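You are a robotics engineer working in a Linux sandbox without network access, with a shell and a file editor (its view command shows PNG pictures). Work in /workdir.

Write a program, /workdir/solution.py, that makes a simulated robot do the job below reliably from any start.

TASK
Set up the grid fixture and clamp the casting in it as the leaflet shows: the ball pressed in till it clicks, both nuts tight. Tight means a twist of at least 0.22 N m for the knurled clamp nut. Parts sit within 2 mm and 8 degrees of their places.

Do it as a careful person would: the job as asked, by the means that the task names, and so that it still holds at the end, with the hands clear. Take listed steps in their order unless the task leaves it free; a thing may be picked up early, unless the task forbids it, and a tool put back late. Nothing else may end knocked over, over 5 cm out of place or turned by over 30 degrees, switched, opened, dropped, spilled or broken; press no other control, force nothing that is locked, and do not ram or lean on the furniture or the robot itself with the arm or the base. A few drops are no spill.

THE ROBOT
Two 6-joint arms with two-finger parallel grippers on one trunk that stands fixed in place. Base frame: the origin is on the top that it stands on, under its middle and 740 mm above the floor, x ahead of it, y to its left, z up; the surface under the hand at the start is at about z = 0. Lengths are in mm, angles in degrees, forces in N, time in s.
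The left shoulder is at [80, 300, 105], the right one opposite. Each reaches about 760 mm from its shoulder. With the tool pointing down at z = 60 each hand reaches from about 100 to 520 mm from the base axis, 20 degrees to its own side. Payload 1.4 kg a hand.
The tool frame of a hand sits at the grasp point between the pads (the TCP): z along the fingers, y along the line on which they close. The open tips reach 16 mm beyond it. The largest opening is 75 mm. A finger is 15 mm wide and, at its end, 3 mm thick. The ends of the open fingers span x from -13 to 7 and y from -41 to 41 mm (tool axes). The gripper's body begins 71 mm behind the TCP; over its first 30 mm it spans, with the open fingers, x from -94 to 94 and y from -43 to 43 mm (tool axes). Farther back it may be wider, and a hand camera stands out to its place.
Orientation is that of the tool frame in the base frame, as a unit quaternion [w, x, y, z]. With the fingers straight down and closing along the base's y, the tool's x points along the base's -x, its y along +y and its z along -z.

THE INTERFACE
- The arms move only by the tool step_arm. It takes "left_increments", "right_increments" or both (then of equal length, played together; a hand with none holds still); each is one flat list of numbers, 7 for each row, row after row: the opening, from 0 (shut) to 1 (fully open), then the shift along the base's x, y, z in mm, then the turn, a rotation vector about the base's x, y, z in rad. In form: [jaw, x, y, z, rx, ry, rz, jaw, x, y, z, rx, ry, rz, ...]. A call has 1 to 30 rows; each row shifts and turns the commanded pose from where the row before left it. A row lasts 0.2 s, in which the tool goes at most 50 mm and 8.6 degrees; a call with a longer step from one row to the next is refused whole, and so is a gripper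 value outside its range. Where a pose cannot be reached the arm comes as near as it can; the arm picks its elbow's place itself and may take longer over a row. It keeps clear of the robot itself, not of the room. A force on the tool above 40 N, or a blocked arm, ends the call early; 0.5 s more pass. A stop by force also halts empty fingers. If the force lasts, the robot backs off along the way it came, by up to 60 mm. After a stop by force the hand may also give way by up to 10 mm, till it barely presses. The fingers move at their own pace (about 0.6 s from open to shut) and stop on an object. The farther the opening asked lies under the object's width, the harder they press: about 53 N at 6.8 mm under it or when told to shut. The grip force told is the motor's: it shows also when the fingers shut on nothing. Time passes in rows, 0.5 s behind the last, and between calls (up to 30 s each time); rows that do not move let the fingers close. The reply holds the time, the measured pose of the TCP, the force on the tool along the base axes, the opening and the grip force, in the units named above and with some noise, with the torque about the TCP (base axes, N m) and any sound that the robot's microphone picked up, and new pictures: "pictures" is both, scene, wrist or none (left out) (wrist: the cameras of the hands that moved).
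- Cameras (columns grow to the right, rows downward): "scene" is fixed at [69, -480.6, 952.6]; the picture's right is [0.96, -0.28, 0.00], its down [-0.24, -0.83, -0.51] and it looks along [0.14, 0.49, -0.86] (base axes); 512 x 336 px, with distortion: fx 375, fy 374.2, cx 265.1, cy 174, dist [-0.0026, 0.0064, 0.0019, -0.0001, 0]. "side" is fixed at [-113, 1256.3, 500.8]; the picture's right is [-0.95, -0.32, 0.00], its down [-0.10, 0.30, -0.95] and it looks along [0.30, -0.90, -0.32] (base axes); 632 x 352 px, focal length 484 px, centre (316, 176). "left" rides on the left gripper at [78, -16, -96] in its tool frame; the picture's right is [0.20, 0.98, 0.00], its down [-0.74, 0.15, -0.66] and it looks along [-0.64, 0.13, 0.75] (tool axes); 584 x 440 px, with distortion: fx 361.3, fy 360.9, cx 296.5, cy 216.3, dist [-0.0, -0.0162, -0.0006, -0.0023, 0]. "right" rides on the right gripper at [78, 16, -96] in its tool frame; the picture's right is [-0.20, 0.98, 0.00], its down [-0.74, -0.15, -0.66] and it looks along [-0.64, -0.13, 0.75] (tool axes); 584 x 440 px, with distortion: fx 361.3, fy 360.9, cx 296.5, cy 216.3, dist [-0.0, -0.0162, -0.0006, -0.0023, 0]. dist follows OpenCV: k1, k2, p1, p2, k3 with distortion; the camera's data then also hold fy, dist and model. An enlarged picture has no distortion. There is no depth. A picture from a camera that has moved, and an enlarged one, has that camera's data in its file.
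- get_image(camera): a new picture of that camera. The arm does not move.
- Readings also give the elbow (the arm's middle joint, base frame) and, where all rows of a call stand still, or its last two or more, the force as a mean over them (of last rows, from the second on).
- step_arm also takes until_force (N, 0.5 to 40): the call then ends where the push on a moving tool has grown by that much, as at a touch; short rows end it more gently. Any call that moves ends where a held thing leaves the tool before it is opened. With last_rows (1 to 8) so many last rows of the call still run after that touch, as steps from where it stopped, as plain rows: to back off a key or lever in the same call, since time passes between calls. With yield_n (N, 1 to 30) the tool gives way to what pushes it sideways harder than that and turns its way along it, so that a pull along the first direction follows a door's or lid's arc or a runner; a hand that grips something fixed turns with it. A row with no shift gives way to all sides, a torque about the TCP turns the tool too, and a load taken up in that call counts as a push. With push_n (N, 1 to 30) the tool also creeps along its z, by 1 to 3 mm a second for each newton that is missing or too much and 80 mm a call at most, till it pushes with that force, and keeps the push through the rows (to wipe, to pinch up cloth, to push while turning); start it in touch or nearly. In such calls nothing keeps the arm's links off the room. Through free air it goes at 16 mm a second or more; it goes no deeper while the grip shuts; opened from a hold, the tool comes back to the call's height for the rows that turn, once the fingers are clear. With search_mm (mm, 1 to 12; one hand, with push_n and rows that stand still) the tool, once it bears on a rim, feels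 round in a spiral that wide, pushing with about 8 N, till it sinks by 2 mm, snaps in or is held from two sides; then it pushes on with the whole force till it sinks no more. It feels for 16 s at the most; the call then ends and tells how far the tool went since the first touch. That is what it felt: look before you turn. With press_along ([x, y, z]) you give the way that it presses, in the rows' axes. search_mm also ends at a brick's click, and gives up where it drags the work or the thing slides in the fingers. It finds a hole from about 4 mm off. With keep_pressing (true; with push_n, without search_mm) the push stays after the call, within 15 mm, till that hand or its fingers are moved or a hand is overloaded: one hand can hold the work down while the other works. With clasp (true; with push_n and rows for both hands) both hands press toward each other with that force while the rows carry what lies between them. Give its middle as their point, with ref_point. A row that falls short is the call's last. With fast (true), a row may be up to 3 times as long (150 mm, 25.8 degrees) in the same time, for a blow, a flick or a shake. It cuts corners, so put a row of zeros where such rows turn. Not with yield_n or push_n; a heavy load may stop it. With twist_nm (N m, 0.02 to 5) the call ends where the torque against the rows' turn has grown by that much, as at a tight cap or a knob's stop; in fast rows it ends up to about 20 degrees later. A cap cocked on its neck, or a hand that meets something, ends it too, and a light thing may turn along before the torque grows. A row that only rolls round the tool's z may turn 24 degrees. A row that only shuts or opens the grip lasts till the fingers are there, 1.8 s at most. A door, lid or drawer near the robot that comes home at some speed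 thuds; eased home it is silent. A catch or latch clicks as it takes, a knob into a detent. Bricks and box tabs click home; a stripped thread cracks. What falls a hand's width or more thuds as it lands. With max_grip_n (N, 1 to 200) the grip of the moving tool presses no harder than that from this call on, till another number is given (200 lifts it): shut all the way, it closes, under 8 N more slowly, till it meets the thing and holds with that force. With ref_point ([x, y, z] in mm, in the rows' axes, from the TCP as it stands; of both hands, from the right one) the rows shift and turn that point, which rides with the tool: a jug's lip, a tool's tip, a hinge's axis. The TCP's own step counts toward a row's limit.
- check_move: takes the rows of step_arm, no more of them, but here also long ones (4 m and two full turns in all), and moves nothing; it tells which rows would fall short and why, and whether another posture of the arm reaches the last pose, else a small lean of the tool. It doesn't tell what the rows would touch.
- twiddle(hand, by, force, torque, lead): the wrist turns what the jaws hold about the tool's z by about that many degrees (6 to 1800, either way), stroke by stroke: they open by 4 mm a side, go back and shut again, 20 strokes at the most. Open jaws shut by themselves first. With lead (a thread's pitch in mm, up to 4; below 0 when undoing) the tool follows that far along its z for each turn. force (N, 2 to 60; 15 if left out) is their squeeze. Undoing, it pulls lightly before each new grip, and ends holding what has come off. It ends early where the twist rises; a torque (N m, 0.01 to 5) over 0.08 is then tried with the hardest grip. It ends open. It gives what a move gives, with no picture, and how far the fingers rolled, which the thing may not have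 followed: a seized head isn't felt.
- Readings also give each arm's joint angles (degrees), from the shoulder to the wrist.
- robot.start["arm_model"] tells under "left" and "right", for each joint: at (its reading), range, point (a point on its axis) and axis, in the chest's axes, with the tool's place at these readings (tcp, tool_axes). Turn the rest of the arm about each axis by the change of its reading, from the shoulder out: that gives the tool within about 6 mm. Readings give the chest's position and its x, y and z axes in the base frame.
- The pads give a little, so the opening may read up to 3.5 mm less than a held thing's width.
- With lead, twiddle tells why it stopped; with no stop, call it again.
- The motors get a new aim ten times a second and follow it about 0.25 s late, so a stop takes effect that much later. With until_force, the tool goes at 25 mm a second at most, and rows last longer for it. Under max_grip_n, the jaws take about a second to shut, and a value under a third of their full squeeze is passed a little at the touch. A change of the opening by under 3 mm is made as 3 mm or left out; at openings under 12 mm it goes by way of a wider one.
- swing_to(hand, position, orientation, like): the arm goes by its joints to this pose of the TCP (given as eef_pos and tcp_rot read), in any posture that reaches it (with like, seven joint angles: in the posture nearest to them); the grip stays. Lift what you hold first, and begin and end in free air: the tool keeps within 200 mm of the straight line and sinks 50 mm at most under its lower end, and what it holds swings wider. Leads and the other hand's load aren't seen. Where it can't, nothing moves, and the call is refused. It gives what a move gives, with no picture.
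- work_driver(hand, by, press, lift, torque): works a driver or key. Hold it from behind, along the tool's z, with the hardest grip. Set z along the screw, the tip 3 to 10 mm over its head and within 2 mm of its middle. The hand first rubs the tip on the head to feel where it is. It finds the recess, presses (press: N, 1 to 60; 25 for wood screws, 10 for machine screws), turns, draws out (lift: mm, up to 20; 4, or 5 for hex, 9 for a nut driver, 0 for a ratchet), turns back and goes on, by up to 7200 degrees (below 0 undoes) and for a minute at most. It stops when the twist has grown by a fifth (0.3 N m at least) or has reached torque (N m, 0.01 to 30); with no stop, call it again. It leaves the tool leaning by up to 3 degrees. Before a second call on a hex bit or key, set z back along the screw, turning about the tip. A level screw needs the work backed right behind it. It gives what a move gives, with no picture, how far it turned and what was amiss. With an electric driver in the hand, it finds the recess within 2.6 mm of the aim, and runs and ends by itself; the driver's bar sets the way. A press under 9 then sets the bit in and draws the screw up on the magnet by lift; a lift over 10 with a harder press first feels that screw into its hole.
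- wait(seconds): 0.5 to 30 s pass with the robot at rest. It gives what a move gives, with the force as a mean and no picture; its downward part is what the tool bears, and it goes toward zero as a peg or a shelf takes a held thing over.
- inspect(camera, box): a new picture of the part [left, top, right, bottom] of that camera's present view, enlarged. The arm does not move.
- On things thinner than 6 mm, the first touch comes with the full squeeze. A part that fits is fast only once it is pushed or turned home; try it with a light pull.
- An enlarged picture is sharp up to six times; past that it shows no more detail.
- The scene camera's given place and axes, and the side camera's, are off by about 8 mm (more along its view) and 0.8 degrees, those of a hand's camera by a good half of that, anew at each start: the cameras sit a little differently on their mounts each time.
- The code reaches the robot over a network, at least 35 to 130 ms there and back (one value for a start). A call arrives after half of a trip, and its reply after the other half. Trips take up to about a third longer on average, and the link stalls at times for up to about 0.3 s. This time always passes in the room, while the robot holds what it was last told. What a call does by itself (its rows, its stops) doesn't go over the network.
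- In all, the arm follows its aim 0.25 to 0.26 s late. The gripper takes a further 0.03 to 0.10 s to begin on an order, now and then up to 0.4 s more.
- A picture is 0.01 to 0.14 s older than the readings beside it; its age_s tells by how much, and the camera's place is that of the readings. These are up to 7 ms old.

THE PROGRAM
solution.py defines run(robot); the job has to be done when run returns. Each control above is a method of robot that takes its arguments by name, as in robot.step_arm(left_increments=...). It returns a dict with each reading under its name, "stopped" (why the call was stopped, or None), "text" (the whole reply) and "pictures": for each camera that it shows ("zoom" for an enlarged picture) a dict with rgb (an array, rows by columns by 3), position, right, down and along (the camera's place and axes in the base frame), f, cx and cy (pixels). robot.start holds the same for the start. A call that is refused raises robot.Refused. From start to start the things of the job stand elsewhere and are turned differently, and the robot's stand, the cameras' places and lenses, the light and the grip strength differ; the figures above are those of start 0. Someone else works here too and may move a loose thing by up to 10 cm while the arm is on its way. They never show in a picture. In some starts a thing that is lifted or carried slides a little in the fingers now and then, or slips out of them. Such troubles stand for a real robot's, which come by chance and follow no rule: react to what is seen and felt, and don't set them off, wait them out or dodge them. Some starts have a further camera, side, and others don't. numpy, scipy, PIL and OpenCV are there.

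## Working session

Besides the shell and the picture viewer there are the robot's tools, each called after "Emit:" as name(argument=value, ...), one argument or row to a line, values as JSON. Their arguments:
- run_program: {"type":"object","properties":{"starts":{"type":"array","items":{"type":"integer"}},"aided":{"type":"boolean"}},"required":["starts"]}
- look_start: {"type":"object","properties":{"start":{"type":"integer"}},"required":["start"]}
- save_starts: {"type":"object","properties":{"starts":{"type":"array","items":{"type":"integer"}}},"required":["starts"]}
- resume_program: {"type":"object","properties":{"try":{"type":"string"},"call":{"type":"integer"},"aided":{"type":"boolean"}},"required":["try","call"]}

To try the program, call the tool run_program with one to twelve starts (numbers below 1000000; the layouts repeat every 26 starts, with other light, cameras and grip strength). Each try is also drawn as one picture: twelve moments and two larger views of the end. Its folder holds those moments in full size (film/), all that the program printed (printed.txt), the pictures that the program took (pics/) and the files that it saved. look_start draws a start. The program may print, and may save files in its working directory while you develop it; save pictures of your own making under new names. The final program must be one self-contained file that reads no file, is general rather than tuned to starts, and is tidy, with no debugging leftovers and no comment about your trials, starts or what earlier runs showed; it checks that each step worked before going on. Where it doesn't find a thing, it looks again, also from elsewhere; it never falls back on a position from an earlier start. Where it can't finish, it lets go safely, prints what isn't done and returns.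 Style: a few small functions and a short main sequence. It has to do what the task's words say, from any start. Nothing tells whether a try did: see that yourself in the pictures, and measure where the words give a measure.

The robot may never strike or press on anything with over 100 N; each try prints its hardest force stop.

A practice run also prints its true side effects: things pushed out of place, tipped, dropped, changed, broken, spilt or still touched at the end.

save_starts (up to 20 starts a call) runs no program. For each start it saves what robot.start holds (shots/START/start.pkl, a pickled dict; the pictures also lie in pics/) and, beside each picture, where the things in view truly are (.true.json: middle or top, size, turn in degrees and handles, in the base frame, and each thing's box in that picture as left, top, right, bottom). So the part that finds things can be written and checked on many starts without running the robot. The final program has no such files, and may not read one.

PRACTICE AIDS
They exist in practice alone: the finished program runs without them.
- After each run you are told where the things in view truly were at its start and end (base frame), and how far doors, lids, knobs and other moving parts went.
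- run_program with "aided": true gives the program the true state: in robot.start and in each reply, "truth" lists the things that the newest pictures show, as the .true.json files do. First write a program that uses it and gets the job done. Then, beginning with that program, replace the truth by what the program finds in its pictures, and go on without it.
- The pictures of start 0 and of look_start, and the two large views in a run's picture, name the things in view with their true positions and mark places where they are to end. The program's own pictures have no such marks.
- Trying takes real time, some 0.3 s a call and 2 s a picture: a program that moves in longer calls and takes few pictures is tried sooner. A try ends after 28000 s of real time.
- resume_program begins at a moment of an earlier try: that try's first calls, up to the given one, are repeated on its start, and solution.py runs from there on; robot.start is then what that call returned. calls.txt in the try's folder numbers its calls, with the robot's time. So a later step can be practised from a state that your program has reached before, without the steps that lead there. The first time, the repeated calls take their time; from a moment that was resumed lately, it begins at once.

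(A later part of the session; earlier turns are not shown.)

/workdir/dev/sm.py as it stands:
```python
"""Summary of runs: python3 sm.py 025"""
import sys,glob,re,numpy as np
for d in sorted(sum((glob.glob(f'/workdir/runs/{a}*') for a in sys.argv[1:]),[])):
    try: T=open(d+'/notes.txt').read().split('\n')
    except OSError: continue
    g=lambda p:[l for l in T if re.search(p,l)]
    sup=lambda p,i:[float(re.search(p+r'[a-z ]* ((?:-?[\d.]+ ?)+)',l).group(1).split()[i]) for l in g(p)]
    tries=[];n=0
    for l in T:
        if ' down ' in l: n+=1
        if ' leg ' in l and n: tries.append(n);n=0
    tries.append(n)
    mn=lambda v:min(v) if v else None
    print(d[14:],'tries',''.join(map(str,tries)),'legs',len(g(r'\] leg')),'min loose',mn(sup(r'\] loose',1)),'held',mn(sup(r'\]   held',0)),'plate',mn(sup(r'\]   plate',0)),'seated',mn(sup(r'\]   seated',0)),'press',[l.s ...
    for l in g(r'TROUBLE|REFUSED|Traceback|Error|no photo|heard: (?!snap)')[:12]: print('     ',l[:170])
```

```bash
cd /workdir/dev && for s in 94 95 96 97 98 99 100 101 102 103 104 105; do echo "== $s"; python3 sm.py 052_start$s 2>&1 | cut -c1-260 | head -14; done
```

```text
== 94
052_start94 tries 1111114111111 legs 13 min loose 0.47 held 0.64 plate 0.9 seated 0.3 press ['15.0'] stock 13
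== 95
052_start95 tries 2111111112111 legs 14 min loose 0.65 held 0.66 plate 0.91 seated 0.73 press ['15.0'] stock 13
== 96
052_start96 tries 1111111111111 legs 14 min loose 0.53 held 0.52 plate 0.89 seated 0.71 press ['17.5'] stock 12
== 97
052_start97 tries 1111111112111 legs 14 min loose 0.58 held 0.66 plate 0.99 seated 0.74 press ['17.5'] stock 13
== 98
052_start98 tries 211111119111111 legs 25 min loose 0.37 held 0.51 plate 0.0 seated 0.07 press ['15.0'] stock 13
      [507 0] TROUBLE the clamp nut did not sit in its place
      [655 1454] TROUBLE the right arm: something is in its way
      [844 0] TROUBLE the clamp nut can't be gripped where it lies
      [867 0] TROUBLE the clamp nut can't be gripped where it lies
      [890 0] TROUBLE the clamp nut can't be gripped where it lies
      [1023 0] TROUBLE the clamp nut can't be gripped where it lies
      [1053 2323] TROUBLE the right arm: the fingers missed the clamp nut
      [1123 0] TROUBLE the clamp nut did not sit in its place
== 99
052_start99 tries 1111112111211 legs 16 min loose 0.01 held 0.58 plate 0.94 seated 0.6 press ['12.5'] stock 13
      [336 752] TROUBLE the left arm: stopped in row 12 (left hand): the held thing left the tool; the commanded pose is now the measured one
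      [344 0] TROUBLE the tooling ball is no longer where it was
== 100
052_start100 tries 1111111111111 legs 14 min loose 0.57 held 0.52 plate 0.91 seated 0.58 press ['15.0'] stock 13
== 101
052_start101 tries 1111111211511 legs 16 min loose 0.56 held 0.54 plate 0.9 seated 0.69 press ['15.0'] stock 12
== 102
052_start102 tries 1111211111111 legs 18 min loose 0.0 held 0.58 plate 0.95 seated 0.65 press ['17.5'] stock 13
      [147 0] TROUBLE the rest pad is no longer where it was
      [653 1499] TROUBLE the right arm: stopped in row 4 (right hand): the held thing left the tool; the commanded pose is now the measured one
== 103
052_start103 tries 111911111111111 legs 22 min loose 0.54 held 0.37 plate 0.8 seated 0.59 press ['15.0'] stock 13
      [252 586] TROUBLE the left arm: the rest pad did not go into its place
      [259 0] TROUBLE the rest pad can't be gripped where it lies
      [268 0] TROUBLE the rest pad can't be gripped where it lies
      [277 0] TROUBLE the rest pad can't be gripped where it lies
      [286 0] TROUBLE the rest pad can't be gripped where it lies
      [295 0] TROUBLE the rest pad can't be gripped where it lies
== 104
052_start104 tries 1111411111111 legs 16 min loose 0.63 held 0.66 plate 0.89 seated 0.58 press ['15.0'] stock 13
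== 105
052_start105 tries 1111313114111 legs 17 min loose 0.0 held 0.66 plate 0.99 seated 0.71 press ['17.5'] stock 13
      [154 0] TROUBLE the rest pad is no longer where it was
```

View /workdir/runs/052_start105/film.png

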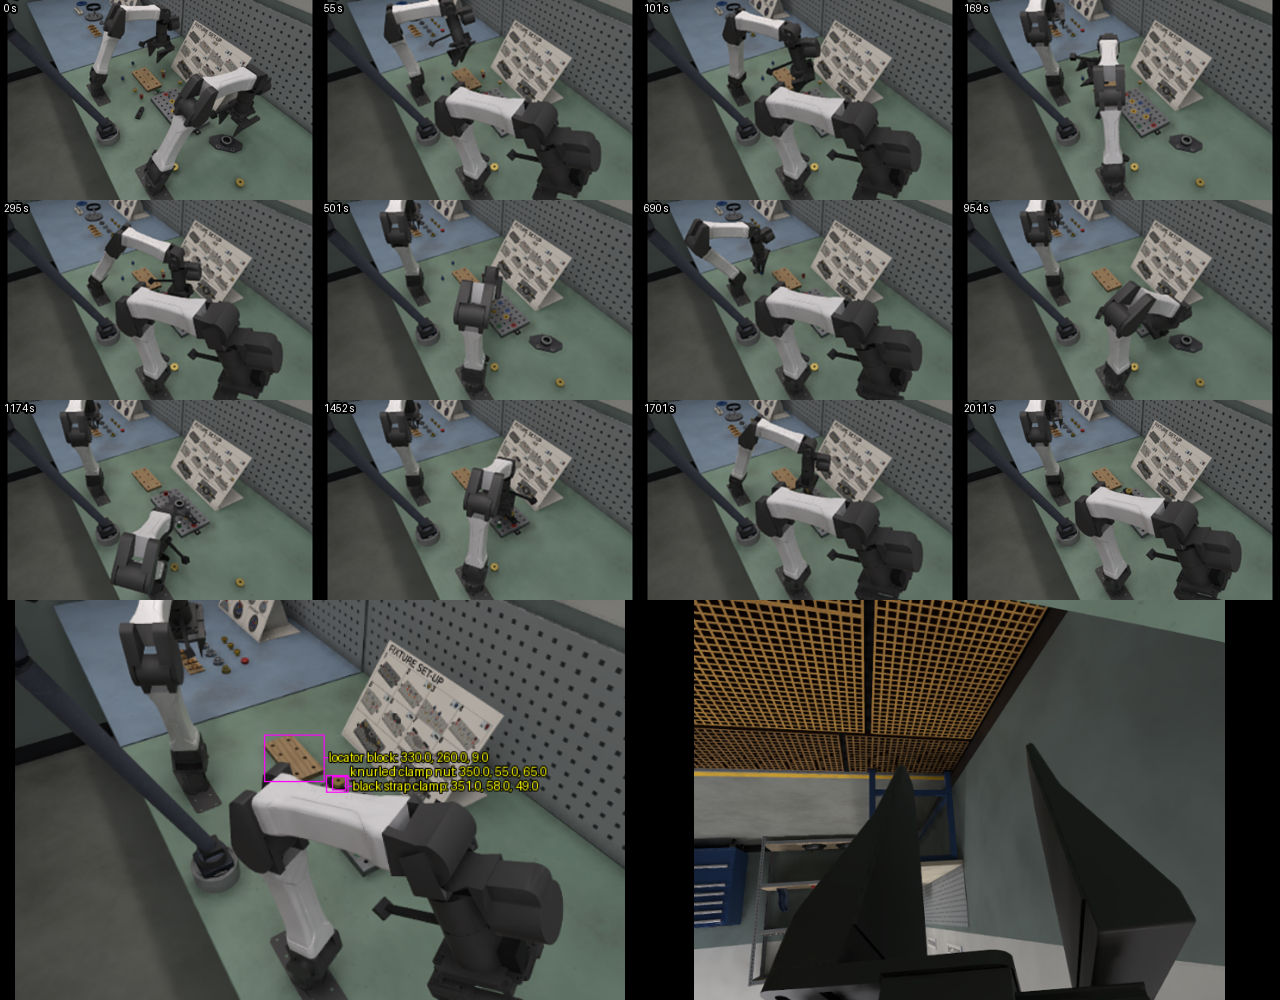

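```bash
cd /workdir/dev && cat src/80_plan* src/85_carry* src/90_job*
```

```text
# ---------------------------------------------------------------- choosing grips

TILTS, SPINS = DEG * np.arange(-175, 185, 5), DEG * np.arange(0, 360, 10)


def grip_pose(kind, tilt, spin):
    """The tool in the part's frame. A tilt turns it about the line on which the fingers close."""
    bend = np.sin(2 * np.abs(tilt))[..., None]
    return (shift(kind.grip + 2 * bend * Z) @ turn(2, spin) @ turn(1, tilt) @ DOWN
            @ shift((-11 - 1.5 * np.abs(bend)) * Z))


def grip_tables(kind):
    """The usual grips, by tilt and spin, and those for tight spots: near a strap's ends, or on a lying part's."""
    usual = grip_pose(kind, *np.meshgrid(TILTS, SPINS, indexing="ij"))
    if kind is STRAP:
        return usual, np.vstack([shift(x, 0, 0) @ usual for x in (28, -22)])
    endwise = shift(np.mean(kind.ends) * Z) @ turn(2, SPINS) @ turn(0, DEG * np.array([[90], [-90]]))
    return usual, endwise @ shift(2, 0, -11.5)


def elbow_room(cell, arm, part, pose, q, opening):
    """The gaps of a hand that is open round the part at this pose; it may all but touch what the part rests on."""
    under = [floor for floor in cell.floors if floor.top == cell.level(pose[:3, 3])]
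    beside = [solid for solid in cell.obstacles(arm, part) if solid not in under]
    under += [CASTING.hull[0].moved(pose)] * (part.kind is CASTING)
    return np.minimum(arm.gaps(q, beside, opening, []), 3 * arm.gaps(q, under, opening, []) + 6)


def snag_costs(arm, tools):
    """The cost of poses that are like those at which something went wrong."""
    return sum(np.maximum(24 - 36 * norm(tools[:, :3, :3] - snag[:3, :3], axis=(1, 2)), 0)
               * (norm(tools[:, :2, 3] - snag[:2, 3], axis=1) < 40) for snag in arm.snags)


def grip_costs(cell, part, pose, grips, entry=None):
    """How awkward these grips, all of one span, are for each arm with the part at this pose; inf if they can't be.

    With an entry, the part has to come straight down from above that height.
    """
    tools, opening = pose @ grips.reshape(-1, 4, 4), part.kind.opening(grips[0, 0])
    upright = (tools[:, 2, 2] < -0.5) & (np.abs(tools[:, 2, 1]) < 0.36)
    costs = np.full((2, len(tools)), np.inf)
    for arm, row in zip(cell.arms, costs):
        lift, hover = (raised, entry + 25) if entry else (arm.over, HOVER)
        q, above = (arm.joints_at(lift(tools[upright], z)) for z in (0, hover))
        room = np.minimum(joint_room(q), joint_room(above)) / DEG
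        index, q, above, room = (values[room > 2] for values in (np.flatnonzero(upright), q, above, room))
        gaps = elbow_room(cell, arm, part, pose, q, opening)
        to_robot = np.minimum(arm.gaps(q, STANDS, opening, []), arm.gaps(above, STANDS, opening + 10, []))
        strained = joint_room(arm.joints_at(raised(tools[index], hover + SAG))) < 2 * DEG
        row[index] = np.where(gaps > -3, 80 / np.clip(gaps, 0.5, 16) - 40 * np.minimum(gaps, 0)
                              + 3 * np.maximum(20 - to_robot, 0) + 40 / np.minimum(room, 12)
                              + 12 * (1 + tools[index, 2, 2]) + 40 * np.abs(tools[index, 2, 1])
                              + 0.5 * np.abs(q[:, 5]) + 80 * (part.kind is CASTING) * strained
                              + np.maximum(42 - above[:, 2] / DEG, 0) + snag_costs(arm, tools[index]), np.inf)
    return costs.reshape(2, *grips.shape[:2])


def spin_costs(kind):
    """The cost of gripping with one spin and putting down with another.

    A round part needs no certain spin. A strap that is gripped askew turns into line with the fingers.
    """
    skew = np.abs(wrapped(SPINS[:, None] - SPINS))
    if kind is STRAP:
        return np.where((skew < 35 * DEG) & (np.abs(np.sin(SPINS)) < 0.01), 50 * skew, np.inf)
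    return np.where(kind.round | (skew < DEG), 0, np.inf)


def stopovers(cell, part):
    """Free poses on the bench or the plate where the part can be put down for a new grip."""
    kind, poses = part.kind, []
    spots = [(x, y, -TOP) for x in range(-240, 241, 60) for y in (-150, -215)]
    for x, y, z in spots + [(x, y, 0) for x in (-105, -45, 15) for y in (-45, 45)]:
        for lying, rest in enumerate(kind.rests[:2]):
            turns = [0] if kind.round and not lying else np.arange(8) * np.pi / 4
            poses += [cell.plate @ shift(x, y, z) @ turn(2, angle) @ rest for angle in turns if lying or z < 0]
    poses = np.array(poses)
    return poses[gaps_between(kind.hull, raised(poses, 8), cell.obstacles(cell.arms[0], part)) > 7]


@dataclass
class Leg:
    """One carry: which arm grips which part how, and where it puts it."""
    cost: float
    arm: Arm
    part: Part
    grip: np.ndarray     # the tool in the part's frame, before the fingers shut
    release: np.ndarray  # the tool in the target's frame
    target: np.ndarray
    place: np.ndarray    # the target in the plate's frame; None for a stopover

    @property
    def opening(self):
        return self.part.kind.opening(self.grip)


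def plan_legs(cell, part, place, stops, whim):
    """For each way to grip the part, the first carry of the best way to the place with up to so many stopovers."""
    kind, spins, (usual, rare) = part.kind, spin_costs(part.kind), grip_tables(part.kind)
    grips = np.vstack([usual, rare])
    targets = [cell.plate @ place, *(stopovers(cell, part) if stops else [])]
    costs = np.array([np.hstack([grip_costs(cell, part, pose, usual, entry),
                                 grip_costs(cell, part, pose, rare, entry) + 12])
                      for pose, entry in itertools.zip_longest([part.pose, *targets], [None, kind.entry])])
    costs += whim * CHANCE.random(costs.shape)
    taking, costs = costs[0], costs[1:]
    onward = np.r_[0, np.full(len(targets) - 1, np.inf)]
    for _ in range(stops):
        putting = (costs + onward[:, None, None, None]).min(0)
        onward[1:] = (costs[1:] + (putting[:, :, None] + spins).min(-1)).min((1, 2, 3))
        onward[1:] += [10 + 15 * (cell.level(pose[:3, 3]) > 0) for pose in targets[1:]]
    putting = costs + onward[:, None, None, None]
    total = taking[..., None] + spins + putting.min(0)[:, :, None]
    for side, tilt, first in np.argwhere(total.min(-1) < np.inf):
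        last = total[side, tilt, first].argmin()
        stop = putting[:, side, tilt, last].argmin()
        yield Leg(total[side, tilt, first, last], cell.arms[side], part, grips[tilt, first], grips[tilt, last],
                  targets[stop], None if stop else place)


def cheapest(cell, legs, limit=np.inf):
    """The cheapest of the legs that the robot admits, or None."""
    return next((leg for leg in sorted(legs, key=lambda leg: leg.cost) if leg.cost < limit
                 and cell.admits(leg.arm, leg.part.pose @ leg.grip, leg.opening)
                 and cell.admits(leg.arm, leg.target @ leg.release, leg.opening)), None)


def choose_leg(cell, kind, whim):
    """The best next carry for any loose part of this kind; whim varies the choice."""
    loose = cell.loose(kind)
    if not loose:
        raise Trouble(f"no loose {kind.name} is to be seen")
    loose = [part for part in loose if cell.floors[1].distance(part.body[None] * [1, 1, 0]) < 0] or loose
    for stops, limit in ((0, 70 + 2 * whim), (2, np.inf)):
        pairs = itertools.product(loose, cell.free_places(kind))
        if leg := cheapest(cell, [leg for pair in pairs for leg in plan_legs(cell, *pair, stops, whim)], limit):
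            note("leg", kind.name, np.round(leg.cost), leg.arm.name, "from", leg.part.body, round(leg.part.pose[2, 2]), "tilt", round(np.arccos(-(leg.part.pose @ leg.grip)[2, 2]) / DEG), "to", leg.target[:3, 3], round(leg.target[2, 2]), "tilt", round(np.arccos(-(leg.target @ leg.release)[2, 2]) / DEG), "span", kind.span(leg.grip))
            return leg
    cell.busy_at = loose[0].body
    cell.parts.remove(loose[0])
    raise Trouble(f"the {kind.name} can't be gripped where it lies")


# ---------------------------------------------------------------- measuring at close range

SURE = 0.55  # the least support of a part that is truly seen in its place


def spun_like(kind, pose, other):
    """The same pose; that of a round part is spun about its axis to lie nearest to the other."""
    between = inv(pose) @ other
    return pose @ turn(2, kind.round * np.arctan2(between[1, 0] - between[0, 1], between[0, 0] + between[1, 1]))


def sight_loose(cell, arm, part):
    """Measures a loose part from the hand that hovers over it."""
    kind, expected = part.kind, part.pose
    cell.parts.remove(part)
    cell.take_stock(arm.look())
    twin = cell.twin(part)
    if twin and twin.kind is kind and not twin.seated:
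        cell.parts.remove(twin)
        part.pose = twin.pose
    picture = arm.close_up(part)
    picture.screens += cell.floors[1:] + cell.hulls()
    guesses = [shift(x, y, 0) @ part.pose for x, y in itertools.product((0, -6, 6), repeat=2)]
    if kind.round:
        pixels = np.vstack([picture.project(part.body), blobs(picture, kind.paint, [])])
        for pixel in pixels[norm(pixels - pixels[0], axis=1) < 17 * picture.scale(part.body)]:
            guesses += postures(kind, picture, pixel, cell.level(part.body))
    seen = best_fit(picture, kind, guesses, 4)
    note("loose", kind.name, round(twin.support if twin else 0, 2), round(seen.support, 2), tw(spun_like(kind, seen.pose, expected), expected))
    if seen.support < 0.3:
        raise Trouble(f"the {kind.name} is no longer where it was")
    part.pose, part.support = spun_like(kind, seen.pose, expected), max(seen.support, 0.6)
    cell.parts.append(part)


def sight_plate(cell, arm):
    """The plate's pose as this hand sees it, which takes out what is left of the arm's errors."""
    picture = arm.look()
    picture.screens += [solid.moved(picture.tool) for solid in arm.load] + cell.hulls()
    fit = fit_pose(picture, PLATE, cell.plate, [3] * 3 + [0.5 * DEG] * 3, 5)
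    note("  plate", round(fit.support, 2), fit.count, tw(fit.pose, cell.plate))
    return fit.pose if fit.support > 0.5 and fit.count > 30 else cell.plate


def sight_held(arm):
    """Measures how the part sits in the fingers, where it may have slid."""
    kind = arm.part.kind
    if not arm.grips():
        raise Trouble(f"the {kind.name} has slipped out")
    picture = arm.close_up(Part(kind, arm.tool @ arm.held))
    best, pads = Fit(picture.tool @ arm.held, 0.2), picture.tool @ shift(11 * Z)
    for drop, swing, shape in itertools.product((0, 5, 10), (0, -12, 12), (kind.shape, kind.shape.bare())):
        guess = raised(pads @ turn(1, swing * DEG) @ shift(-11 * Z) @ arm.held, -drop)
        fit = fit_pose(picture, shape, guess, [2, 1, 2, DEG, 4 * DEG, DEG], 3, picture.tool)
        if fit.support - 0.08 * bool(drop or swing) > best.support:
            best = fit
    note("  held", round(best.support, 2), best.count, tw(inv(picture.tool) @ best.pose, arm.held))
    arm.held = inv(picture.tool) @ best.pose


def sight_seated(cell, arm, part):
    """Measures a part at its place; gives that place as the hand sees it, and the part's offset from it."""
    plate, picture = sight_plate(cell, arm), arm.close_up(part)
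    to_local, place = plate @ inv(cell.plate), plate @ part.place
    picture.screens += [solid.moved(plate) for solid in PLATE.solids]
    picture.screens += [solid.moved(to_local) for solid in cell.hulls(part)]
    slack = [1, 1, 2, DEG, DEG, STILL if part.kind.round else 2 * DEG]
    fits = [fit_pose(picture, part.kind.shape.bare(), guess, slack)
            for guess in (to_local @ part.pose, *raised(place, [0, 5, 13]))]
    fit = max(fits, key=lambda fit: fit.support + 0.05 * (fit is fits[0]))
    part.pose, part.support = inv(to_local) @ fit.pose if fit.support > SURE else part.pose, fit.support
    note("  seated", part.kind.name, round(fit.support, 2), fit.count, tw(inv(place) @ fit.pose, np.eye(4)), np.array([f.support for f in fits]))
    return place, (inv(place) @ fit.pose)[:3, 3]


def sits_well(part, offset):
    return part.support > SURE and norm(offset[:2]) < 2.5 and offset[2] < (5 if part.kind is BALL else 2.5)


def confirm(cell, part, arm=None):
    """Makes sure, from several sides if need be, that a part sits in its place; if not, it counts as loose."""
    for _ in range(3):
        if not arm and (picture := cell.look_at(part.body)):
            arm = cell.arms[picture.side < 0]
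        if arm and sits_well(part, sight_seated(cell, arm, part)[1]):
            part.done = part.kind not in (BALL, NUT)
            return
        arm = None
    part.place = None
    if part.support < SURE and part.kind.round:  # a flat part may be perched askew, and is measured when gripped
        cell.parts.remove(part)
    raise Trouble(f"the {part.kind.name} did not sit in its place")


# ---------------------------------------------------------------- carrying

def roomy_opening(cell, leg, tool):
    """The opening that shares the room between the part and its neighbours; None if there is none."""
    q = leg.arm.joints_at(tool[None])
    gap = elbow_room(cell, leg.arm, leg.part, leg.part.pose, q, leg.opening)[0] if joint_room(q)[0] > 0 else -np.inf
    return leg.opening + np.clip(gap - 2, -2, 2 if cell.cramped(leg.arm, tool) else 10) if gap > -3.5 else None


def take(cell, leg):
    """Picks the part up; False if it turns out to lie otherwise than planned."""
    arm, part, planned = leg.arm, leg.part, leg.part.pose
    arm.opening, cell.busy_at = leg.opening if cell.cramped(arm, planned @ leg.grip) else OPEN, part.body
    cell.hover(arm, planned @ leg.grip)
    sight_loose(cell, arm, part)
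    tool, moved = part.pose @ leg.grip, difference(part.pose, planned)
    opening = roomy_opening(cell, leg, tool)
    if not opening or norm(moved[:3]) > 12 or norm(moved[3:]) > 12 * DEG or not cell.admits(arm, tool, leg.opening):
        return False
    arm.opening = opening
    arm.slide(tool, HOVER, 0, shake=1.1)
    if 3 < abs(miss := difference(arm.tool, tool)[2]) < 10:
        note("  miss", miss)
        arm.glide([raised(tool, -0.7 * miss)], 1.1)
    note("  at grip", round(opening), tw(arm.tool, tool), arm.read("wrist_force"))
    arm.set_jaws(0)
    cell.parts.remove(part)
    if not arm.grips(part.kind.span(leg.grip)):
        raise arm.snag(f"the fingers missed the {part.kind.name}")
    held = inv(arm.tool) @ tool @ inv(leg.release)
    arm.part, arm.held = part, shift(-(held @ leg.release)[:3, 3] * Y) @ held
    arm.play(arm.joints_at(arm.over(tool, np.linspace(0, HOVER, 5)[1:])))
    if part.kind is CASTING:
        arm.settle(arm.over(tool, HOVER), 5)  # makes up for the arm's sag under the weight
    return True


def line_up(cell, leg, height):
    """The tool pose that brings the part onto its target, measured from this height over it."""
    arm = leg.arm
    arm.settle(arm.over(leg.target @ leg.release, height))
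    sight_held(arm)
    target = leg.target if leg.place is None else sight_plate(cell, arm) @ leg.place
    pose = spun_like(leg.part.kind, target, leg.target @ leg.release @ arm.held)
    return pose @ inv(arm.held)


def peck(arm, tool, entry):
    """Lowers the held part onto its place with a light push; if it sinks, takes it home and says so."""
    heights, push = (np.interp(range(19), [4, 10, 18], values) for values in ([4, -2, -6], [0, 0.5, 2.8]))
    heights = np.maximum(entry + heights, -2)
    arm.glide(raised(tool, heights), 1.1, 4, push, arm.held[:3, 3])
    note("  down", tw(arm.tool, tool), arm.read("wrist_force"))
    if difference(arm.tool, tool)[2] > max(entry - 2, 4):
        return False
    push = np.interp(range(14), [0, 9, 13], [2.8, 2, 0])
    arm.glide(raised(tool, np.interp(range(14), [0, 8], [heights[-1], -2])), 1.0, 1, push, arm.held[:3, 3])
    note("  home", tw(arm.tool, tool), arm.read("wrist_force"))
    miss = difference(arm.tool, tool)
    home = miss[2] < (6.5 if arm.part.kind in PEGS else 3.5) and norm(miss[:2]) < 5
    if home and arm.part.kind is STRAP:  # it may hang on the thread just short of its seat
        push = np.interp(range(14), [0, 5, 9, 13], [0, 10, 10, 0])
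        arm.glide(raised(tool, [-2] * 14), 1.0, 1, push, arm.held[:3, 3])
        note("  pushed", tw(arm.tool, tool), arm.read("wrist_force"))
    return home


def insert(cell, leg):
    """Pecks at the place and round it till the part is home, measuring anew now and then."""
    arm, entry = leg.arm, leg.part.kind.entry
    for counts in ([0, 1, 2, 3], [0, 4, 5, 6], [0, 7, 8, 9, 10], [0, 11, 12, 13, 14, 15]):
        tool = line_up(cell, leg, entry + 20)
        arm.settle(raised(tool, entry + 4), 0.7)
        note("  over", tw(arm.tool, raised(tool, entry + 4)))
        if any(peck(arm, shift(0.9 * np.sqrt(n) * turn(2, 2.4 * n)[:3, 0]) @ tool, entry) for n in counts):
            return
        arm.slide(tool, entry - 6, entry + 15, tail=1)
    raise arm.snag(f"the {leg.part.kind.name} did not go into its place")


def book(cell, leg):
    """Notes that the part has left the hand and should now be at its target."""
    leg.part.pose, leg.part.place, cell.busy_at = leg.target, leg.place, leg.arm.tool[:3, 3]
    cell.parts.append(leg.part)
    leg.arm.part = None


def put(cell, leg):
    """Takes the held part to its target and lets go of it there."""
    arm, part, tool = leg.arm, leg.part, leg.target @ leg.release
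    if leg.place is None:
        cell.go(arm, arm.joints_at(arm.over(tool, HOVER)))
        tool = line_up(cell, leg, 25)
        arm.slide(tool, 25, -2)
    else:
        cell.go(arm, arm.joints_at(raised(tool, part.kind.entry + 25)))
        insert(cell, leg)
    book(cell, leg)
    arm.let_go(roomy_opening(cell, leg, tool) or leg.opening)


def carry(cell, leg):
    """Makes one leg of a part's way; a part that can't be delivered is put back."""
    if take(cell, leg):
        origin = leg.part.pose @ leg.grip @ inv(leg.release)
        try:
            put(cell, leg)
        except Trouble:
            if leg.arm.part and leg.arm.grips():
                leg.arm.rise()
                put(cell, replace(leg, target=origin, place=None))
            elif leg.arm.part and norm((leg.arm.tool - leg.target)[:2, 3]) < 25:
                book(cell, leg)
            raise
        if leg.part.seated:
            confirm(cell, leg.part, leg.arm)


# ---------------------------------------------------------------- pressing and screwing

SEAT, TIGHT, THREAD = -6.7, 0.37, 1.25  # the nut's last offset, the twist as read, and the pitch


def press_home(cell, ball):
    """Presses on top of the ball, with the fingertips a little apart, till it clicks."""
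    costs = grip_costs(cell, ball, raised(ball.pose, 30), grip_tables(BALL)[0])
    costs += 60 * np.abs(TILTS)[:, None] + CHANCE.random(costs.shape)
    side, tilt, spin = np.unravel_index(costs.argmin(), costs.shape)
    touch = shift(26 * Z) @ turn(2, SPINS[spin]) @ turn(1, TILTS[tilt]) @ DOWN @ shift(-23.4 * Z)
    arm = cell.arms[side]
    arm.opening = OPEN
    cell.hover(arm, ball.pose @ touch, 20)
    tool = sight_seated(cell, arm, ball)[0] @ touch
    arm.opening = 6
    arm.settle(raised(tool, 5), 0.7)
    for push in np.arange(0, 40, 2.5):
        arm.glide(raised(tool, [-2, -2]), 0.6, 2, push, 15 * Z)
        note("  press", push, tw(arm.tool, tool), arm.read("wrist_force"), arm.read("grip_width"))
        if arm.clicked or arm.read("wrist_force")[2] > 32 or norm(difference(arm.tool, tool)[:3]) > 6:
            break
    arm.slide(tool, -5, HOVER, tail=2)
    ball.done = any(arm.clicked for arm in cell.arms)
    if not ball.done:
        confirm(cell, ball, arm)
        raise Trouble("the ball did not click")


def best_stroke(cell, nut):
    """The arm and the grips, five degrees apart, of a long clockwise stroke round the nut."""
    spins, offers = DEG * np.arange(720, -1, -5), []
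    for arm, tilt in itertools.product(cell.arms, DEG * np.arange(-30, 31, 5)):
        grips = grip_pose(NUT, np.full(len(spins), tilt), spins)
        q, above = (arm.joints_at(raised(cell.plate @ nut.place @ grips, z)) for z in (SEAT, HOVER))
        free = np.minimum(joint_room(q), joint_room(above)) > 5 * DEG
        free[free] = arm.gaps(q[free], cell.obstacles(arm, nut), NUT.width + 20) > 3
        for first, end in np.flatnonzero(np.diff(np.r_[0, free, 0])).reshape(-1, 2):
            spare, merit = max(0, end - first - 40) // 2, min(end - first, 40) - 0.5 * abs(tilt) / DEG
            offers.append((merit + CHANCE.random(), arm, grips[first + spare:end - spare]))
    if not offers:
        raise Trouble("no hand can turn the nut")
    return max(offers, key=lambda offer: offer[0])[1:]


def firm_stroke(arm, tools, last_twist):
    """Turns on in steps that shorten as the twist grows; gives the last step and the greatest twist."""
    step, twists = 0, [min(last_twist, 0.2)]
    while step < len(tools) - 1 and twists[-1] < TIGHT:
        ahead = tools[step + 1:step + (4 if max(twists[-3:]) < 0.13 else 2)]
        arm.play(arm.joints_at(np.array([*ahead, ahead[-1], ahead[-1]])))
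        step += len(ahead)
        twists.append(arm.read("wrist_torque")[2])
        note("    firm", step, twists[-1], tw(arm.tool, tools[step]), arm.read("grip_width"))
        if norm(difference(arm.tool, tools[step])[:3]) > 4 or not arm.grips(NUT.width):
            break
    return step, max(twists)


def tighten(cell, nut):
    """Runs a nut down its stud, stroke by stroke, till it is seen low and has twice been felt firm."""
    arm, grips = best_stroke(cell, nut)
    note("stroke", arm.name, len(grips), np.round(np.arccos(-grips[0, 2, 2]) / DEG))
    arm.opening, twist, firm = NUT.width + 20, 0.0, 0
    cell.hover(arm, nut.pose @ grips[0])
    place, offset = sight_seated(cell, arm, nut)
    arm.slide(raised(place, offset[2]) @ grips[0], HOVER, 0, shake=1.1)
    for turns in np.arange(0, 12, len(grips) / 72):
        tools = raised(place, offset[2]) @ grips
        if turns > 3 and offset[2] > -0.5:
            nut.place = None
            raise Trouble("the nut did not take the thread")
        arm.set_jaws(0)
        if not arm.grips(NUT.width) or not sits_well(nut, offset):
            raise Trouble("the nut is not where it should be")
        if offset[2] - SEAT > 0.8 + THREAD * len(grips) / 72:
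            step, twist = len(tools) - 1, 0.0
            arm.glide(raised(tools, -2), 0.6, 1)
        else:
            step, twist = firm_stroke(arm, tools, twist)
        arm.set_jaws(NUT.width + 20)
        arm.glide(tools[step::-1], 0.7, 6)
        arm.aim = arm.joints
        place, offset = sight_seated(cell, arm, nut)
        firm += int(twist >= TIGHT) + int(twist >= 0.3)
        if firm >= 3 and offset[2] - SEAT < min(0.27 * firm, 1.8):
            nut.done = True
            return arm.rise()
    raise Trouble("the nut did not come tight")


# ---------------------------------------------------------------- the job

def recover(cell):
    """After a trouble, takes the busy hand clear and looks again at what it was working on."""
    for arm in cell.arms:
        if arm.part:
            cell.busy_at = arm.tool[:3, 3]
        if arm.part or arm.gaps(arm.joints[None], cell.floors + cell.hulls()).min() < 25:
            with suppress(Trouble):
                arm.let_go(arm.read("grip_width") + 10)
    for part in cell.unfinished():
        with suppress(Trouble):
            confirm(cell, part)


def advance(cell, kind, whim):
    """Does the next thing that the parts of this kind need."""
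    unfinished = cell.unfinished()
    if unfinished:
        (press_home if kind is BALL else tighten)(cell, unfinished[0])
    else:
        cell.search(kind)
        carry(cell, choose_leg(cell, kind, whim))


def fit_all(cell, kind):
    """Fits every part of a kind; after each trouble the grips are varied more."""
    troubles = []
    for _ in range(30):
        if len(troubles) < 10 and not cell.finished(kind):
            try:
                advance(cell, kind, 3 * len(troubles))
            except Trouble as trouble:
                note("TROUBLE", trouble)
                troubles.append(trouble)
                recover(cell)
    if not cell.finished(kind):
        raise troubles[-1] if troubles else Trouble(f"the {kind.name} did not reach its place")


def run(robot):
    cell = Cell(robot)
    try:
        cell.survey()
        for kind in KINDS:
            fit_all(cell, kind)
        print("The fixture is set up and the casting is clamped.")
    except Trouble as trouble:
        print(f"Stopped: {trouble}. Not done:", ", ".join(kind.name for kind in KINDS if not cell.finished(kind)))
    for arm in cell.arms:
        with suppress(Trouble):
            cell.park(arm)
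```

```bash
cd /workdir/dev && ls ../runs/052_start105/pics | tail -3; cat pv.py; grep -v check_move ../runs/052_start98/notes.txt | awk -F'[][ ]' '$2>=470 && $2<=680' | cut -c1-200 | head -120
```

```text
894_left.png
895_zoom.json
895_zoom.png
"""pv.py RUN n1 n2 ...: shows the pictures of these calls (or the nearest later ones)"""
from lib import *
L=load(sys.argv[1]);ims=[]
for n in map(int,sys.argv[2:]):
    while not L[n][2].get('pictures'): n+=1
    for c,p in dec(L[n][2])['pictures'].items():
        im=gam(p['rgb']).copy();cv2.putText(im,f'{n} {c}',(5,25),0,.8,(255,0,0),2);ims.append(im)
mont(ims,3)
[474 0] loose clamp nut 0.79 0.71 [ 0.38 -1.08  2.12  0.01  0.01  0.  ]
[475 1146]   at grip 50 [ 0.6   0.21  1.94 -0.48 -0.06  0.2 ] [ 0.6 -0.6  0.6]
[482 0]   held 0.92 200 [-0.03 -0.64 -0.94  0.61 -0.12 -0.84]
[483 0]   plate 1.0 220 [ 0.1  -1.21  0.26 -0.11 -0.11 -0.09]
[486 1172]   over [-0.85 -1.46  0.77 -0.1   0.07  0.05]
[487 1177]   down [ 1.74  0.15  2.04 -0.07 -0.82 -0.17] [-1.4  0.2  2.9]
[488 1181]   home [ 1.45  0.17  2.22 -0.05 -0.6  -0.05] [-0.5 -0.1  0.2]
[491 0]   plate 1.0 309 [ 0.21 -0.58  0.66 -0.05 -0.08 -0.07]
[492 0]   seated clamp nut 0.54 150 [ 0.53  2.19  4.31 -1.96  1.29  0.  ] [0.22 0.22 0.54 0.4 ]
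[500 0]   plate 1.0 258 [-0.21 -0.23 -0.11  0.06 -0.04 -0.07]
[501 0]   seated clamp nut 0.16 53 [-0.01  0.89  0.98 -0.26 -0.37 -0.  ] [0.16 0.16 0.14 0.09]
[506 0]   plate 1.0 257 [-0.23 -0.15 -0.19  0.06 -0.04 -0.05]
[507 0]   seated clamp nut 0.15 52 [ 0.05  0.89  0.87 -0.36 -0.37 -0.  ] [0.15 0.15 0.13 0.08]
[507 0] TROUBLE the clamp nut did not sit in its place
[522 0] sweep 683 [ 352.81 -331.08    0.  ] -1
[526 0] sweep 562 [ 441.91 -384.12    0.  ] -1
[530 0] sweep 512 [ 454.18 -201.05    0.  ] -1
[534 0] sweep 461 [ 276.58 -123.15    0.  ] -1
[541 0] sweep 394 [ 126.68 -362.77    0.  ] 1
[548 0] sweep 363 [ 563.37 -299.68    0.  ] -1
[554 0] sweep 351 [151.31 -71.23   0.  ] 1
[560 0] sweep 299 [ 494.61 -673.03    0.  ] -1
[564 0] sweep 253 [ 133.08 -630.41    0.  ] -1
[570 0] sweep 201 [  48.39 -235.85    0.  ] 1
[576 0] sweep 198 [ 207.62 -685.92    0.  ] -1
[580 0] sweep 178 [ 560.8  -644.68    0.  ] -1
[584 0] sweep 171 [416.45  95.21   0.  ] -1
[584 0] sweep 122 [  20.87 -441.13    0.  ] None
[590 0] sweep 119 [  24.91 -205.45    0.  ] 1
[594 0] sweep 118 [552.84  19.55   0.  ] 1
[594 0] sweep 86 [  19.26 -535.4     0.  ] None
[600 0] sweep 83 [133.44 141.13   0.  ] -1
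[605 0] sweep 41 [ 495.34 -768.58    0.  ] -1
[611 0] sweep 37 [348.37 231.58   0.  ] 1
[617 0] sweep 7 [ 54.08 184.11   0.  ] -1
[621 0] sweep 4 [ 92.09 213.46   0.  ] -1
[627 0] sweep 3 [463.4  287.12   0.  ] 1
[627 0] leg clamp nut 19.0 right from [ 390.08 -424.39   13.46] 1 tilt 0 to [ 352.81 -331.08   62.  ] 1 tilt 0 span 32
[634 0] loose clamp nut 0.82 0.85 [-0.18 -1.26  1.3  -0.   -0.01 -0.  ]
[635 1412]   miss 3.0653812935269684
[636 1414]   at grip 50 [ 1.21 -1.32 -0.42 -0.32 -0.47 -0.05] [ 1.  -0.6  0.2]
[643 0]   held 0.85 176 [ 0.67 -0.26 -1.05 -0.09  0.5  -0.15]
[644 0]   plate 1.0 345 [ 0.1  -1.01  0.47  0.02 -0.01 -0.12]
[652 0]   held 0.9 195 [-0.8  -0.19  0.28  0.21 -1.2  -0.33]
[655 1454] TROUBLE the right arm: something is in its way
[669 0] sweep 683 [ 381.26 -421.58    0.  ] -1
[673 0] sweep 553 [ 464.41 -472.21    0.  ] -1
[677 0] sweep 527 [ 436.   -262.09    0.  ] -1
[677 0] leg clamp nut 19.0 right from [ 389.89 -425.65   14.76] 1 tilt 0 to [ 355.89 -151.1    62.  ] 1 tilt 0 span 32
```

```bash
cd /workdir/dev && python3 pv.py 052_start98 482 492 501 507 643 652; grep -v check_move ../runs/052_start98/notes.txt | awk -F'[][ ]' '$2>=677' | grep -v "sweep\|firm" | cut -c1-200 | head -90
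```

```text
[677 0] leg clamp nut 19.0 right from [ 389.89 -425.65   14.76] 1 tilt 0 to [ 355.89 -151.1    62.  ] 1 tilt 0 span 32
[682 0] loose clamp nut 0.83 0.81 [0.09 0.33 0.06 0.01 0.01 0.  ]
[683 1504]   at grip 50 [ 1.29 -0.17  2.98 -0.13 -0.46  0.11] [ 2.1 -1.3 -0.1]
[690 0]   held 0.89 180 [ 0.16 -0.4  -0.86  0.39 -0.43 -0.54]
[691 0]   plate 1.0 297 [ 0.3   0.11  0.29  0.08 -0.13  0.08]
[693 1525]   over [ 0.42  0.03 -0.26  0.08 -0.19 -0.09]
[694 1531]   down [-0.5   0.19  0.89  0.06 -0.08 -0.09] [1.  0.  2.2]
[695 1534]   home [-0.   -0.47  1.14  0.16 -0.06 -0.31] [-2.2  0.  -1.6]
[698 0]   plate 1.0 313 [ 0.07 -0.13  0.31  0.07 -0.14 -0.13]
[699 0]   seated clamp nut 0.84 215 [-0.29 -0.12  0.83 -0.21  0.23  0.  ] [0.84 0.84 0.84 0.17]
[699 0] stroke right 40 0.0
[703 0]   plate 1.0 294 [ 0.37  0.33  0.09  0.04  0.01 -0.11]
[704 0]   seated clamp nut 0.91 253 [ 0.35  0.12  1.17 -0.25  0.41  0.  ] [0.91 0.91 0.9  0.28]
[712 0]   plate 0.99 305 [ 0.01  0.89  0.45  0.07 -0.05  0.05]
[713 0]   seated clamp nut 0.87 238 [0.26 0.25 0.24 0.19 0.17 0.  ] [0.87 0.87 0.86 0.26]
[720 0]   plate 1.0 305 [ 0.38  0.98  0.47  0.05 -0.03  0.11]
[721 0]   seated clamp nut 0.9 246 [ 0.23  0.29 -0.42  0.35  0.34  0.01] [0.9  0.9  0.9  0.24]
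[728 0]   plate 0.99 305 [0.01 1.01 0.25 0.13 0.03 0.04]
[729 0]   seated clamp nut 0.88 241 [ 0.24  0.33 -1.08  0.46  0.28  0.01] [0.88 0.89 0.29 0.24]
[736 0]   plate 1.0 302 [ 0.33  0.55  0.35  0.09 -0.   -0.01]
[737 0]   seated clamp nut 0.86 232 [ 0.3   0.33 -1.72  0.45  0.18  0.01] [0.86 0.85 0.26 0.22]
[744 0]   plate 0.99 304 [0.13 1.08 0.32 0.11 0.01 0.09]
[745 0]   seated clamp nut 0.9 253 [ 0.19  0.27 -2.47  0.43  0.28  0.  ] [0.9  0.89 0.28 0.16]
[752 0]   plate 0.99 307 [ 0.37  1.22  0.45  0.08 -0.1   0.14]
[753 0]   seated clamp nut 0.9 247 [ 0.19  0.28 -3.16  0.37  0.29  0.  ] [0.9  0.89 0.25 0.2 ]
[760 0]   plate 0.99 303 [-0.15  0.91  0.45  0.04 -0.05  0.07]
[761 0]   seated clamp nut 0.9 251 [ 0.19  0.31 -3.85  0.39  0.38  0.  ] [0.9  0.89 0.26 0.2 ]
[768 0]   plate 0.99 299 [ 0.19  1.08  0.45  0.19 -0.1   0.07]
[769 0]   seated clamp nut 0.86 237 [ 0.17  0.29 -4.49  0.44  0.36  0.  ] [0.86 0.86 0.25 0.17]
[776 0]   plate 1.0 300 [ 0.23  0.91  0.23  0.14 -0.05  0.12]
[777 0]   seated clamp nut 0.9 248 [ 0.16  0.22 -5.2   0.23  0.35 -0.  ] [0.9  0.89 0.14 0.18]
[784 0]   plate 1.0 305 [ 0.2   1.03  0.29  0.13 -0.04  0.15]
[785 0]   seated clamp nut 0.87 242 [ 0.24  0.32 -5.78  0.44  0.22  0.  ] [0.87 0.17 0.19 0.17]
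[809 0]   plate 0.99 301 [-0.16  0.8   0.47  0.07 -0.03  0.04]
[810 0]   seated clamp nut 0.9 249 [ 0.13  0.27 -6.52  0.29  0.35  0.  ] [0.9  0.22 0.24 0.17]
[828 0]   plate 1.0 302 [0.01 1.03 0.22 0.15 0.03 0.07]
[829 0]   seated clamp nut 0.87 238 [ 0.27  0.24 -6.68  0.24  0.4   0.  ] [0.87 0.25 0.21 0.15]
[837 0]   plate 1.0 301 [-0.15  0.45  0.31  0.08  0.05 -0.  ]
[838 0]   seated clamp nut 0.88 241 [ 0.25  0.29 -6.7   0.31  0.4   0.  ] [0.88 0.21 0.22 0.17]
[839 1871] leg clamp nut 24.0 right from [ 386.66 -341.39   35.76] 1 tilt 0 to [ 352.81 -331.08   62.  ] 1 tilt 0 span 32
[844 0] loose clamp nut 0 0.41 [  -0.72   -2.45   20.42 -169.13  -61.58    0.  ]
[844 0] TROUBLE the clamp nut can't be gripped where it lies
[862 0] leg clamp nut 26.0 right from [ 387.76 -342.67   35.38] 1 tilt 5 to [ 352.81 -331.08   62.  ] 1 tilt 5 span 32
[867 0] loose clamp nut 0 0.39 [ -1.89 -10.15   6.55 -53.8  -16.74  -0.01]
[867 0] TROUBLE the clamp nut can't be gripped where it lies
[885 0] leg clamp nut 23.0 right from [ 387.71 -342.73   35.39] 1 tilt 0 to [ 352.81 -331.08   62.  ] 1 tilt 0 span 32
[890 0] loose clamp nut 0 0.39 [  -0.5    -1.03   20.63  -87.65 -157.2    -0.01]
[890 0] TROUBLE the clamp nut can't be gripped where it lies
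[1016 0] leg clamp nut 23.0 right from [ 387.37 -342.59   35.74] 1 tilt 5 to [ 352.81 -331.08   62.  ] 1 tilt 5 span 32
[1023 0] loose clamp nut 0 0.52 [ -0.92  -1.31  20.92 130.15 124.33   0.01]
[1023 0] TROUBLE the clamp nut can't be gripped where it lies
[1041 0] leg clamp nut 25.0 right from [ 387.38 -343.84   35.29] 1 tilt 5 to [ 352.81 -331.08   62.  ] 1 tilt 5 span 32
[1046 0] loose clamp nut 0 0.39 [  4.42   7.48   7.17  31.84 -46.68   0.01]
[1046 0] leg clamp nut 128.0 right from [ 382.16 -342.94   36.18] 1 tilt 20 to [ 352.81 -331.08   62.  ] 1 tilt 50 span 32
[1051 0] loose clamp nut 0 0.43 [-0.36 -2.92 -0.01 -1.21 -3.12 -4.17]
[1052 2321]   at grip 38 [-1.1  -0.17  0.94 -0.16 -0.06  0.08] [-2.9  0.3 -0.5]
[1053 2323] TROUBLE the right arm: the fingers missed the clamp nut
[1059 0] leg clamp nut 41.0 right from [ 399.51 -341.19   36.88] 1 tilt 10 to [ 352.81 -331.08   62.  ] 1 tilt 45 span 32
[1064 0] loose clamp nut 0.51 0.54 [ -4.87   7.46  13.3  -84.69 -91.79   0.01]
[1066 0] leg clamp nut 113.0 right from [ 403.08 -341.52   28.17] -1 tilt 45 to [ 202.31 -358.51   15.8 ] 0 tilt 45 span 32
[1071 0] loose clamp nut 0 0.37 [-0.75 -0.19  0.72 -0.01 -0.    0.  ]
[1072 2391]   at grip 40 [ 0.04  0.25  2.03 -0.22 -0.31  0.09] [-1.1  1.1  0.1]
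[1080 0]   held 0.8 257 [ 0.79 -0.31  0.16 -0.25 -1.54  0.24]
[1083 2412] leg clamp nut 38.0 right from [ 202.08 -372.5    15.8 ] 0 tilt 35 to [ 352.81 -331.08   62.  ] 1 tilt 55 span 32
[1090 0] loose clamp nut 0.61 0.65 [-5.28 -0.64  1.59 -3.47  0.06  1.03]
[1091 2430]   at grip 50 [-0.15  1.08 -0.23 -0.09  0.13  0.02] [-1.2  1.8  0.3]
[1099 0]   held 0.71 134 [ 0.1  -0.19  0.45  0.11 -0.14 -0.14]
[1100 0]   plate 0.0 0 [0. 0. 0. 0. 0. 0.]
[1102 2455]   over [-0.2   0.4  -0.05 -0.07 -0.08 -0.2 ]
[1103 2460]   down [ 3.12  0.11  2.2  -0.14 -0.98  0.3 ] [-0.4  0.7  2. ]
[1104 2464]   home [ 3.94 -1.1   2.46 -0.11 -1.1   0.23] [-0.2 -0.4 -0.8]
[1107 0]   plate 0.0 0 [0. 0. 0. 0. 0. 0.]
[1108 0]   seated clamp nut 0.14 45 [ 0.71  0.38  0.82 -0.26  0.33 -0.  ] [0.14 0.14 0.12 0.16]
[1116 0]   plate 0.99 320 [-0.1  -0.09  0.6   0.04  0.01  0.09]
[1117 0]   seated clamp nut 0.07 17 [ 0.13 -0.2  -0.16  0.17 -0.19  0.  ] [0.07 0.07 0.09 0.05]
[1122 0]   plate 0.99 320 [-0.23 -0.03  0.53  0.04  0.02  0.09]
[1123 0]   seated clamp nut 0.07 20 [ 0.1  -0.35  0.03  0.14 -0.14  0.  ] [0.07 0.07 0.09 0.04]
[1123 0] TROUBLE the clamp nut did not sit in its place
[1138 0] leg clamp nut 54.0 right from [ 423.37 -279.73   38.09] 1 tilt 2 to [ 352.81 -331.08   62.  ] 1 tilt 55 span 32
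[1143 0] loose clamp nut 0.8 0.87 [ 0.66  1.02  0.23  2.73 -0.38 -0.51]
[1144 2521]   at grip 41 [ 0.85  0.    0.31  0.05 -0.51  0.22] [ 0.1 -0.4  1. ]
[1151 0]   held 0.81 158 [-1.5  -0.4   0.28  0.29 -1.2  -0.1 ]
[1152 0]   plate 0.99 281 [-0.11 -0.26  0.77 -0.06 -0.1  -0.26]
[1153 2537]   over [-0.15 -0.08 -0.11 -0.09 -0.26 -0.04]
[1154 2543]   down [-0.39  0.57 -0.13  0.43  0.07 -0.23] [-2.1  1.7  1.3]
[1155 2546]   home [-0.05 -0.71  0.48  0.52 -0.07 -0.24] [ 1.4 -1.4  0.5]
[1158 0]   plate 0.99 348 [-0.16  0.39  0.52 -0.02 -0.12 -0.23]
[1159 0]   seated clamp nut 0.81 213 [ 0.38  0.05  1.7  -0.   -0.01  0.  ] [0.75 0.75 0.81 0.25]
[1159 0] stroke right 40 0.0
[1165 0]   plate 1.0 311 [ 0.02 -0.59  0.07 -0.08  0.02 -0.13]
```

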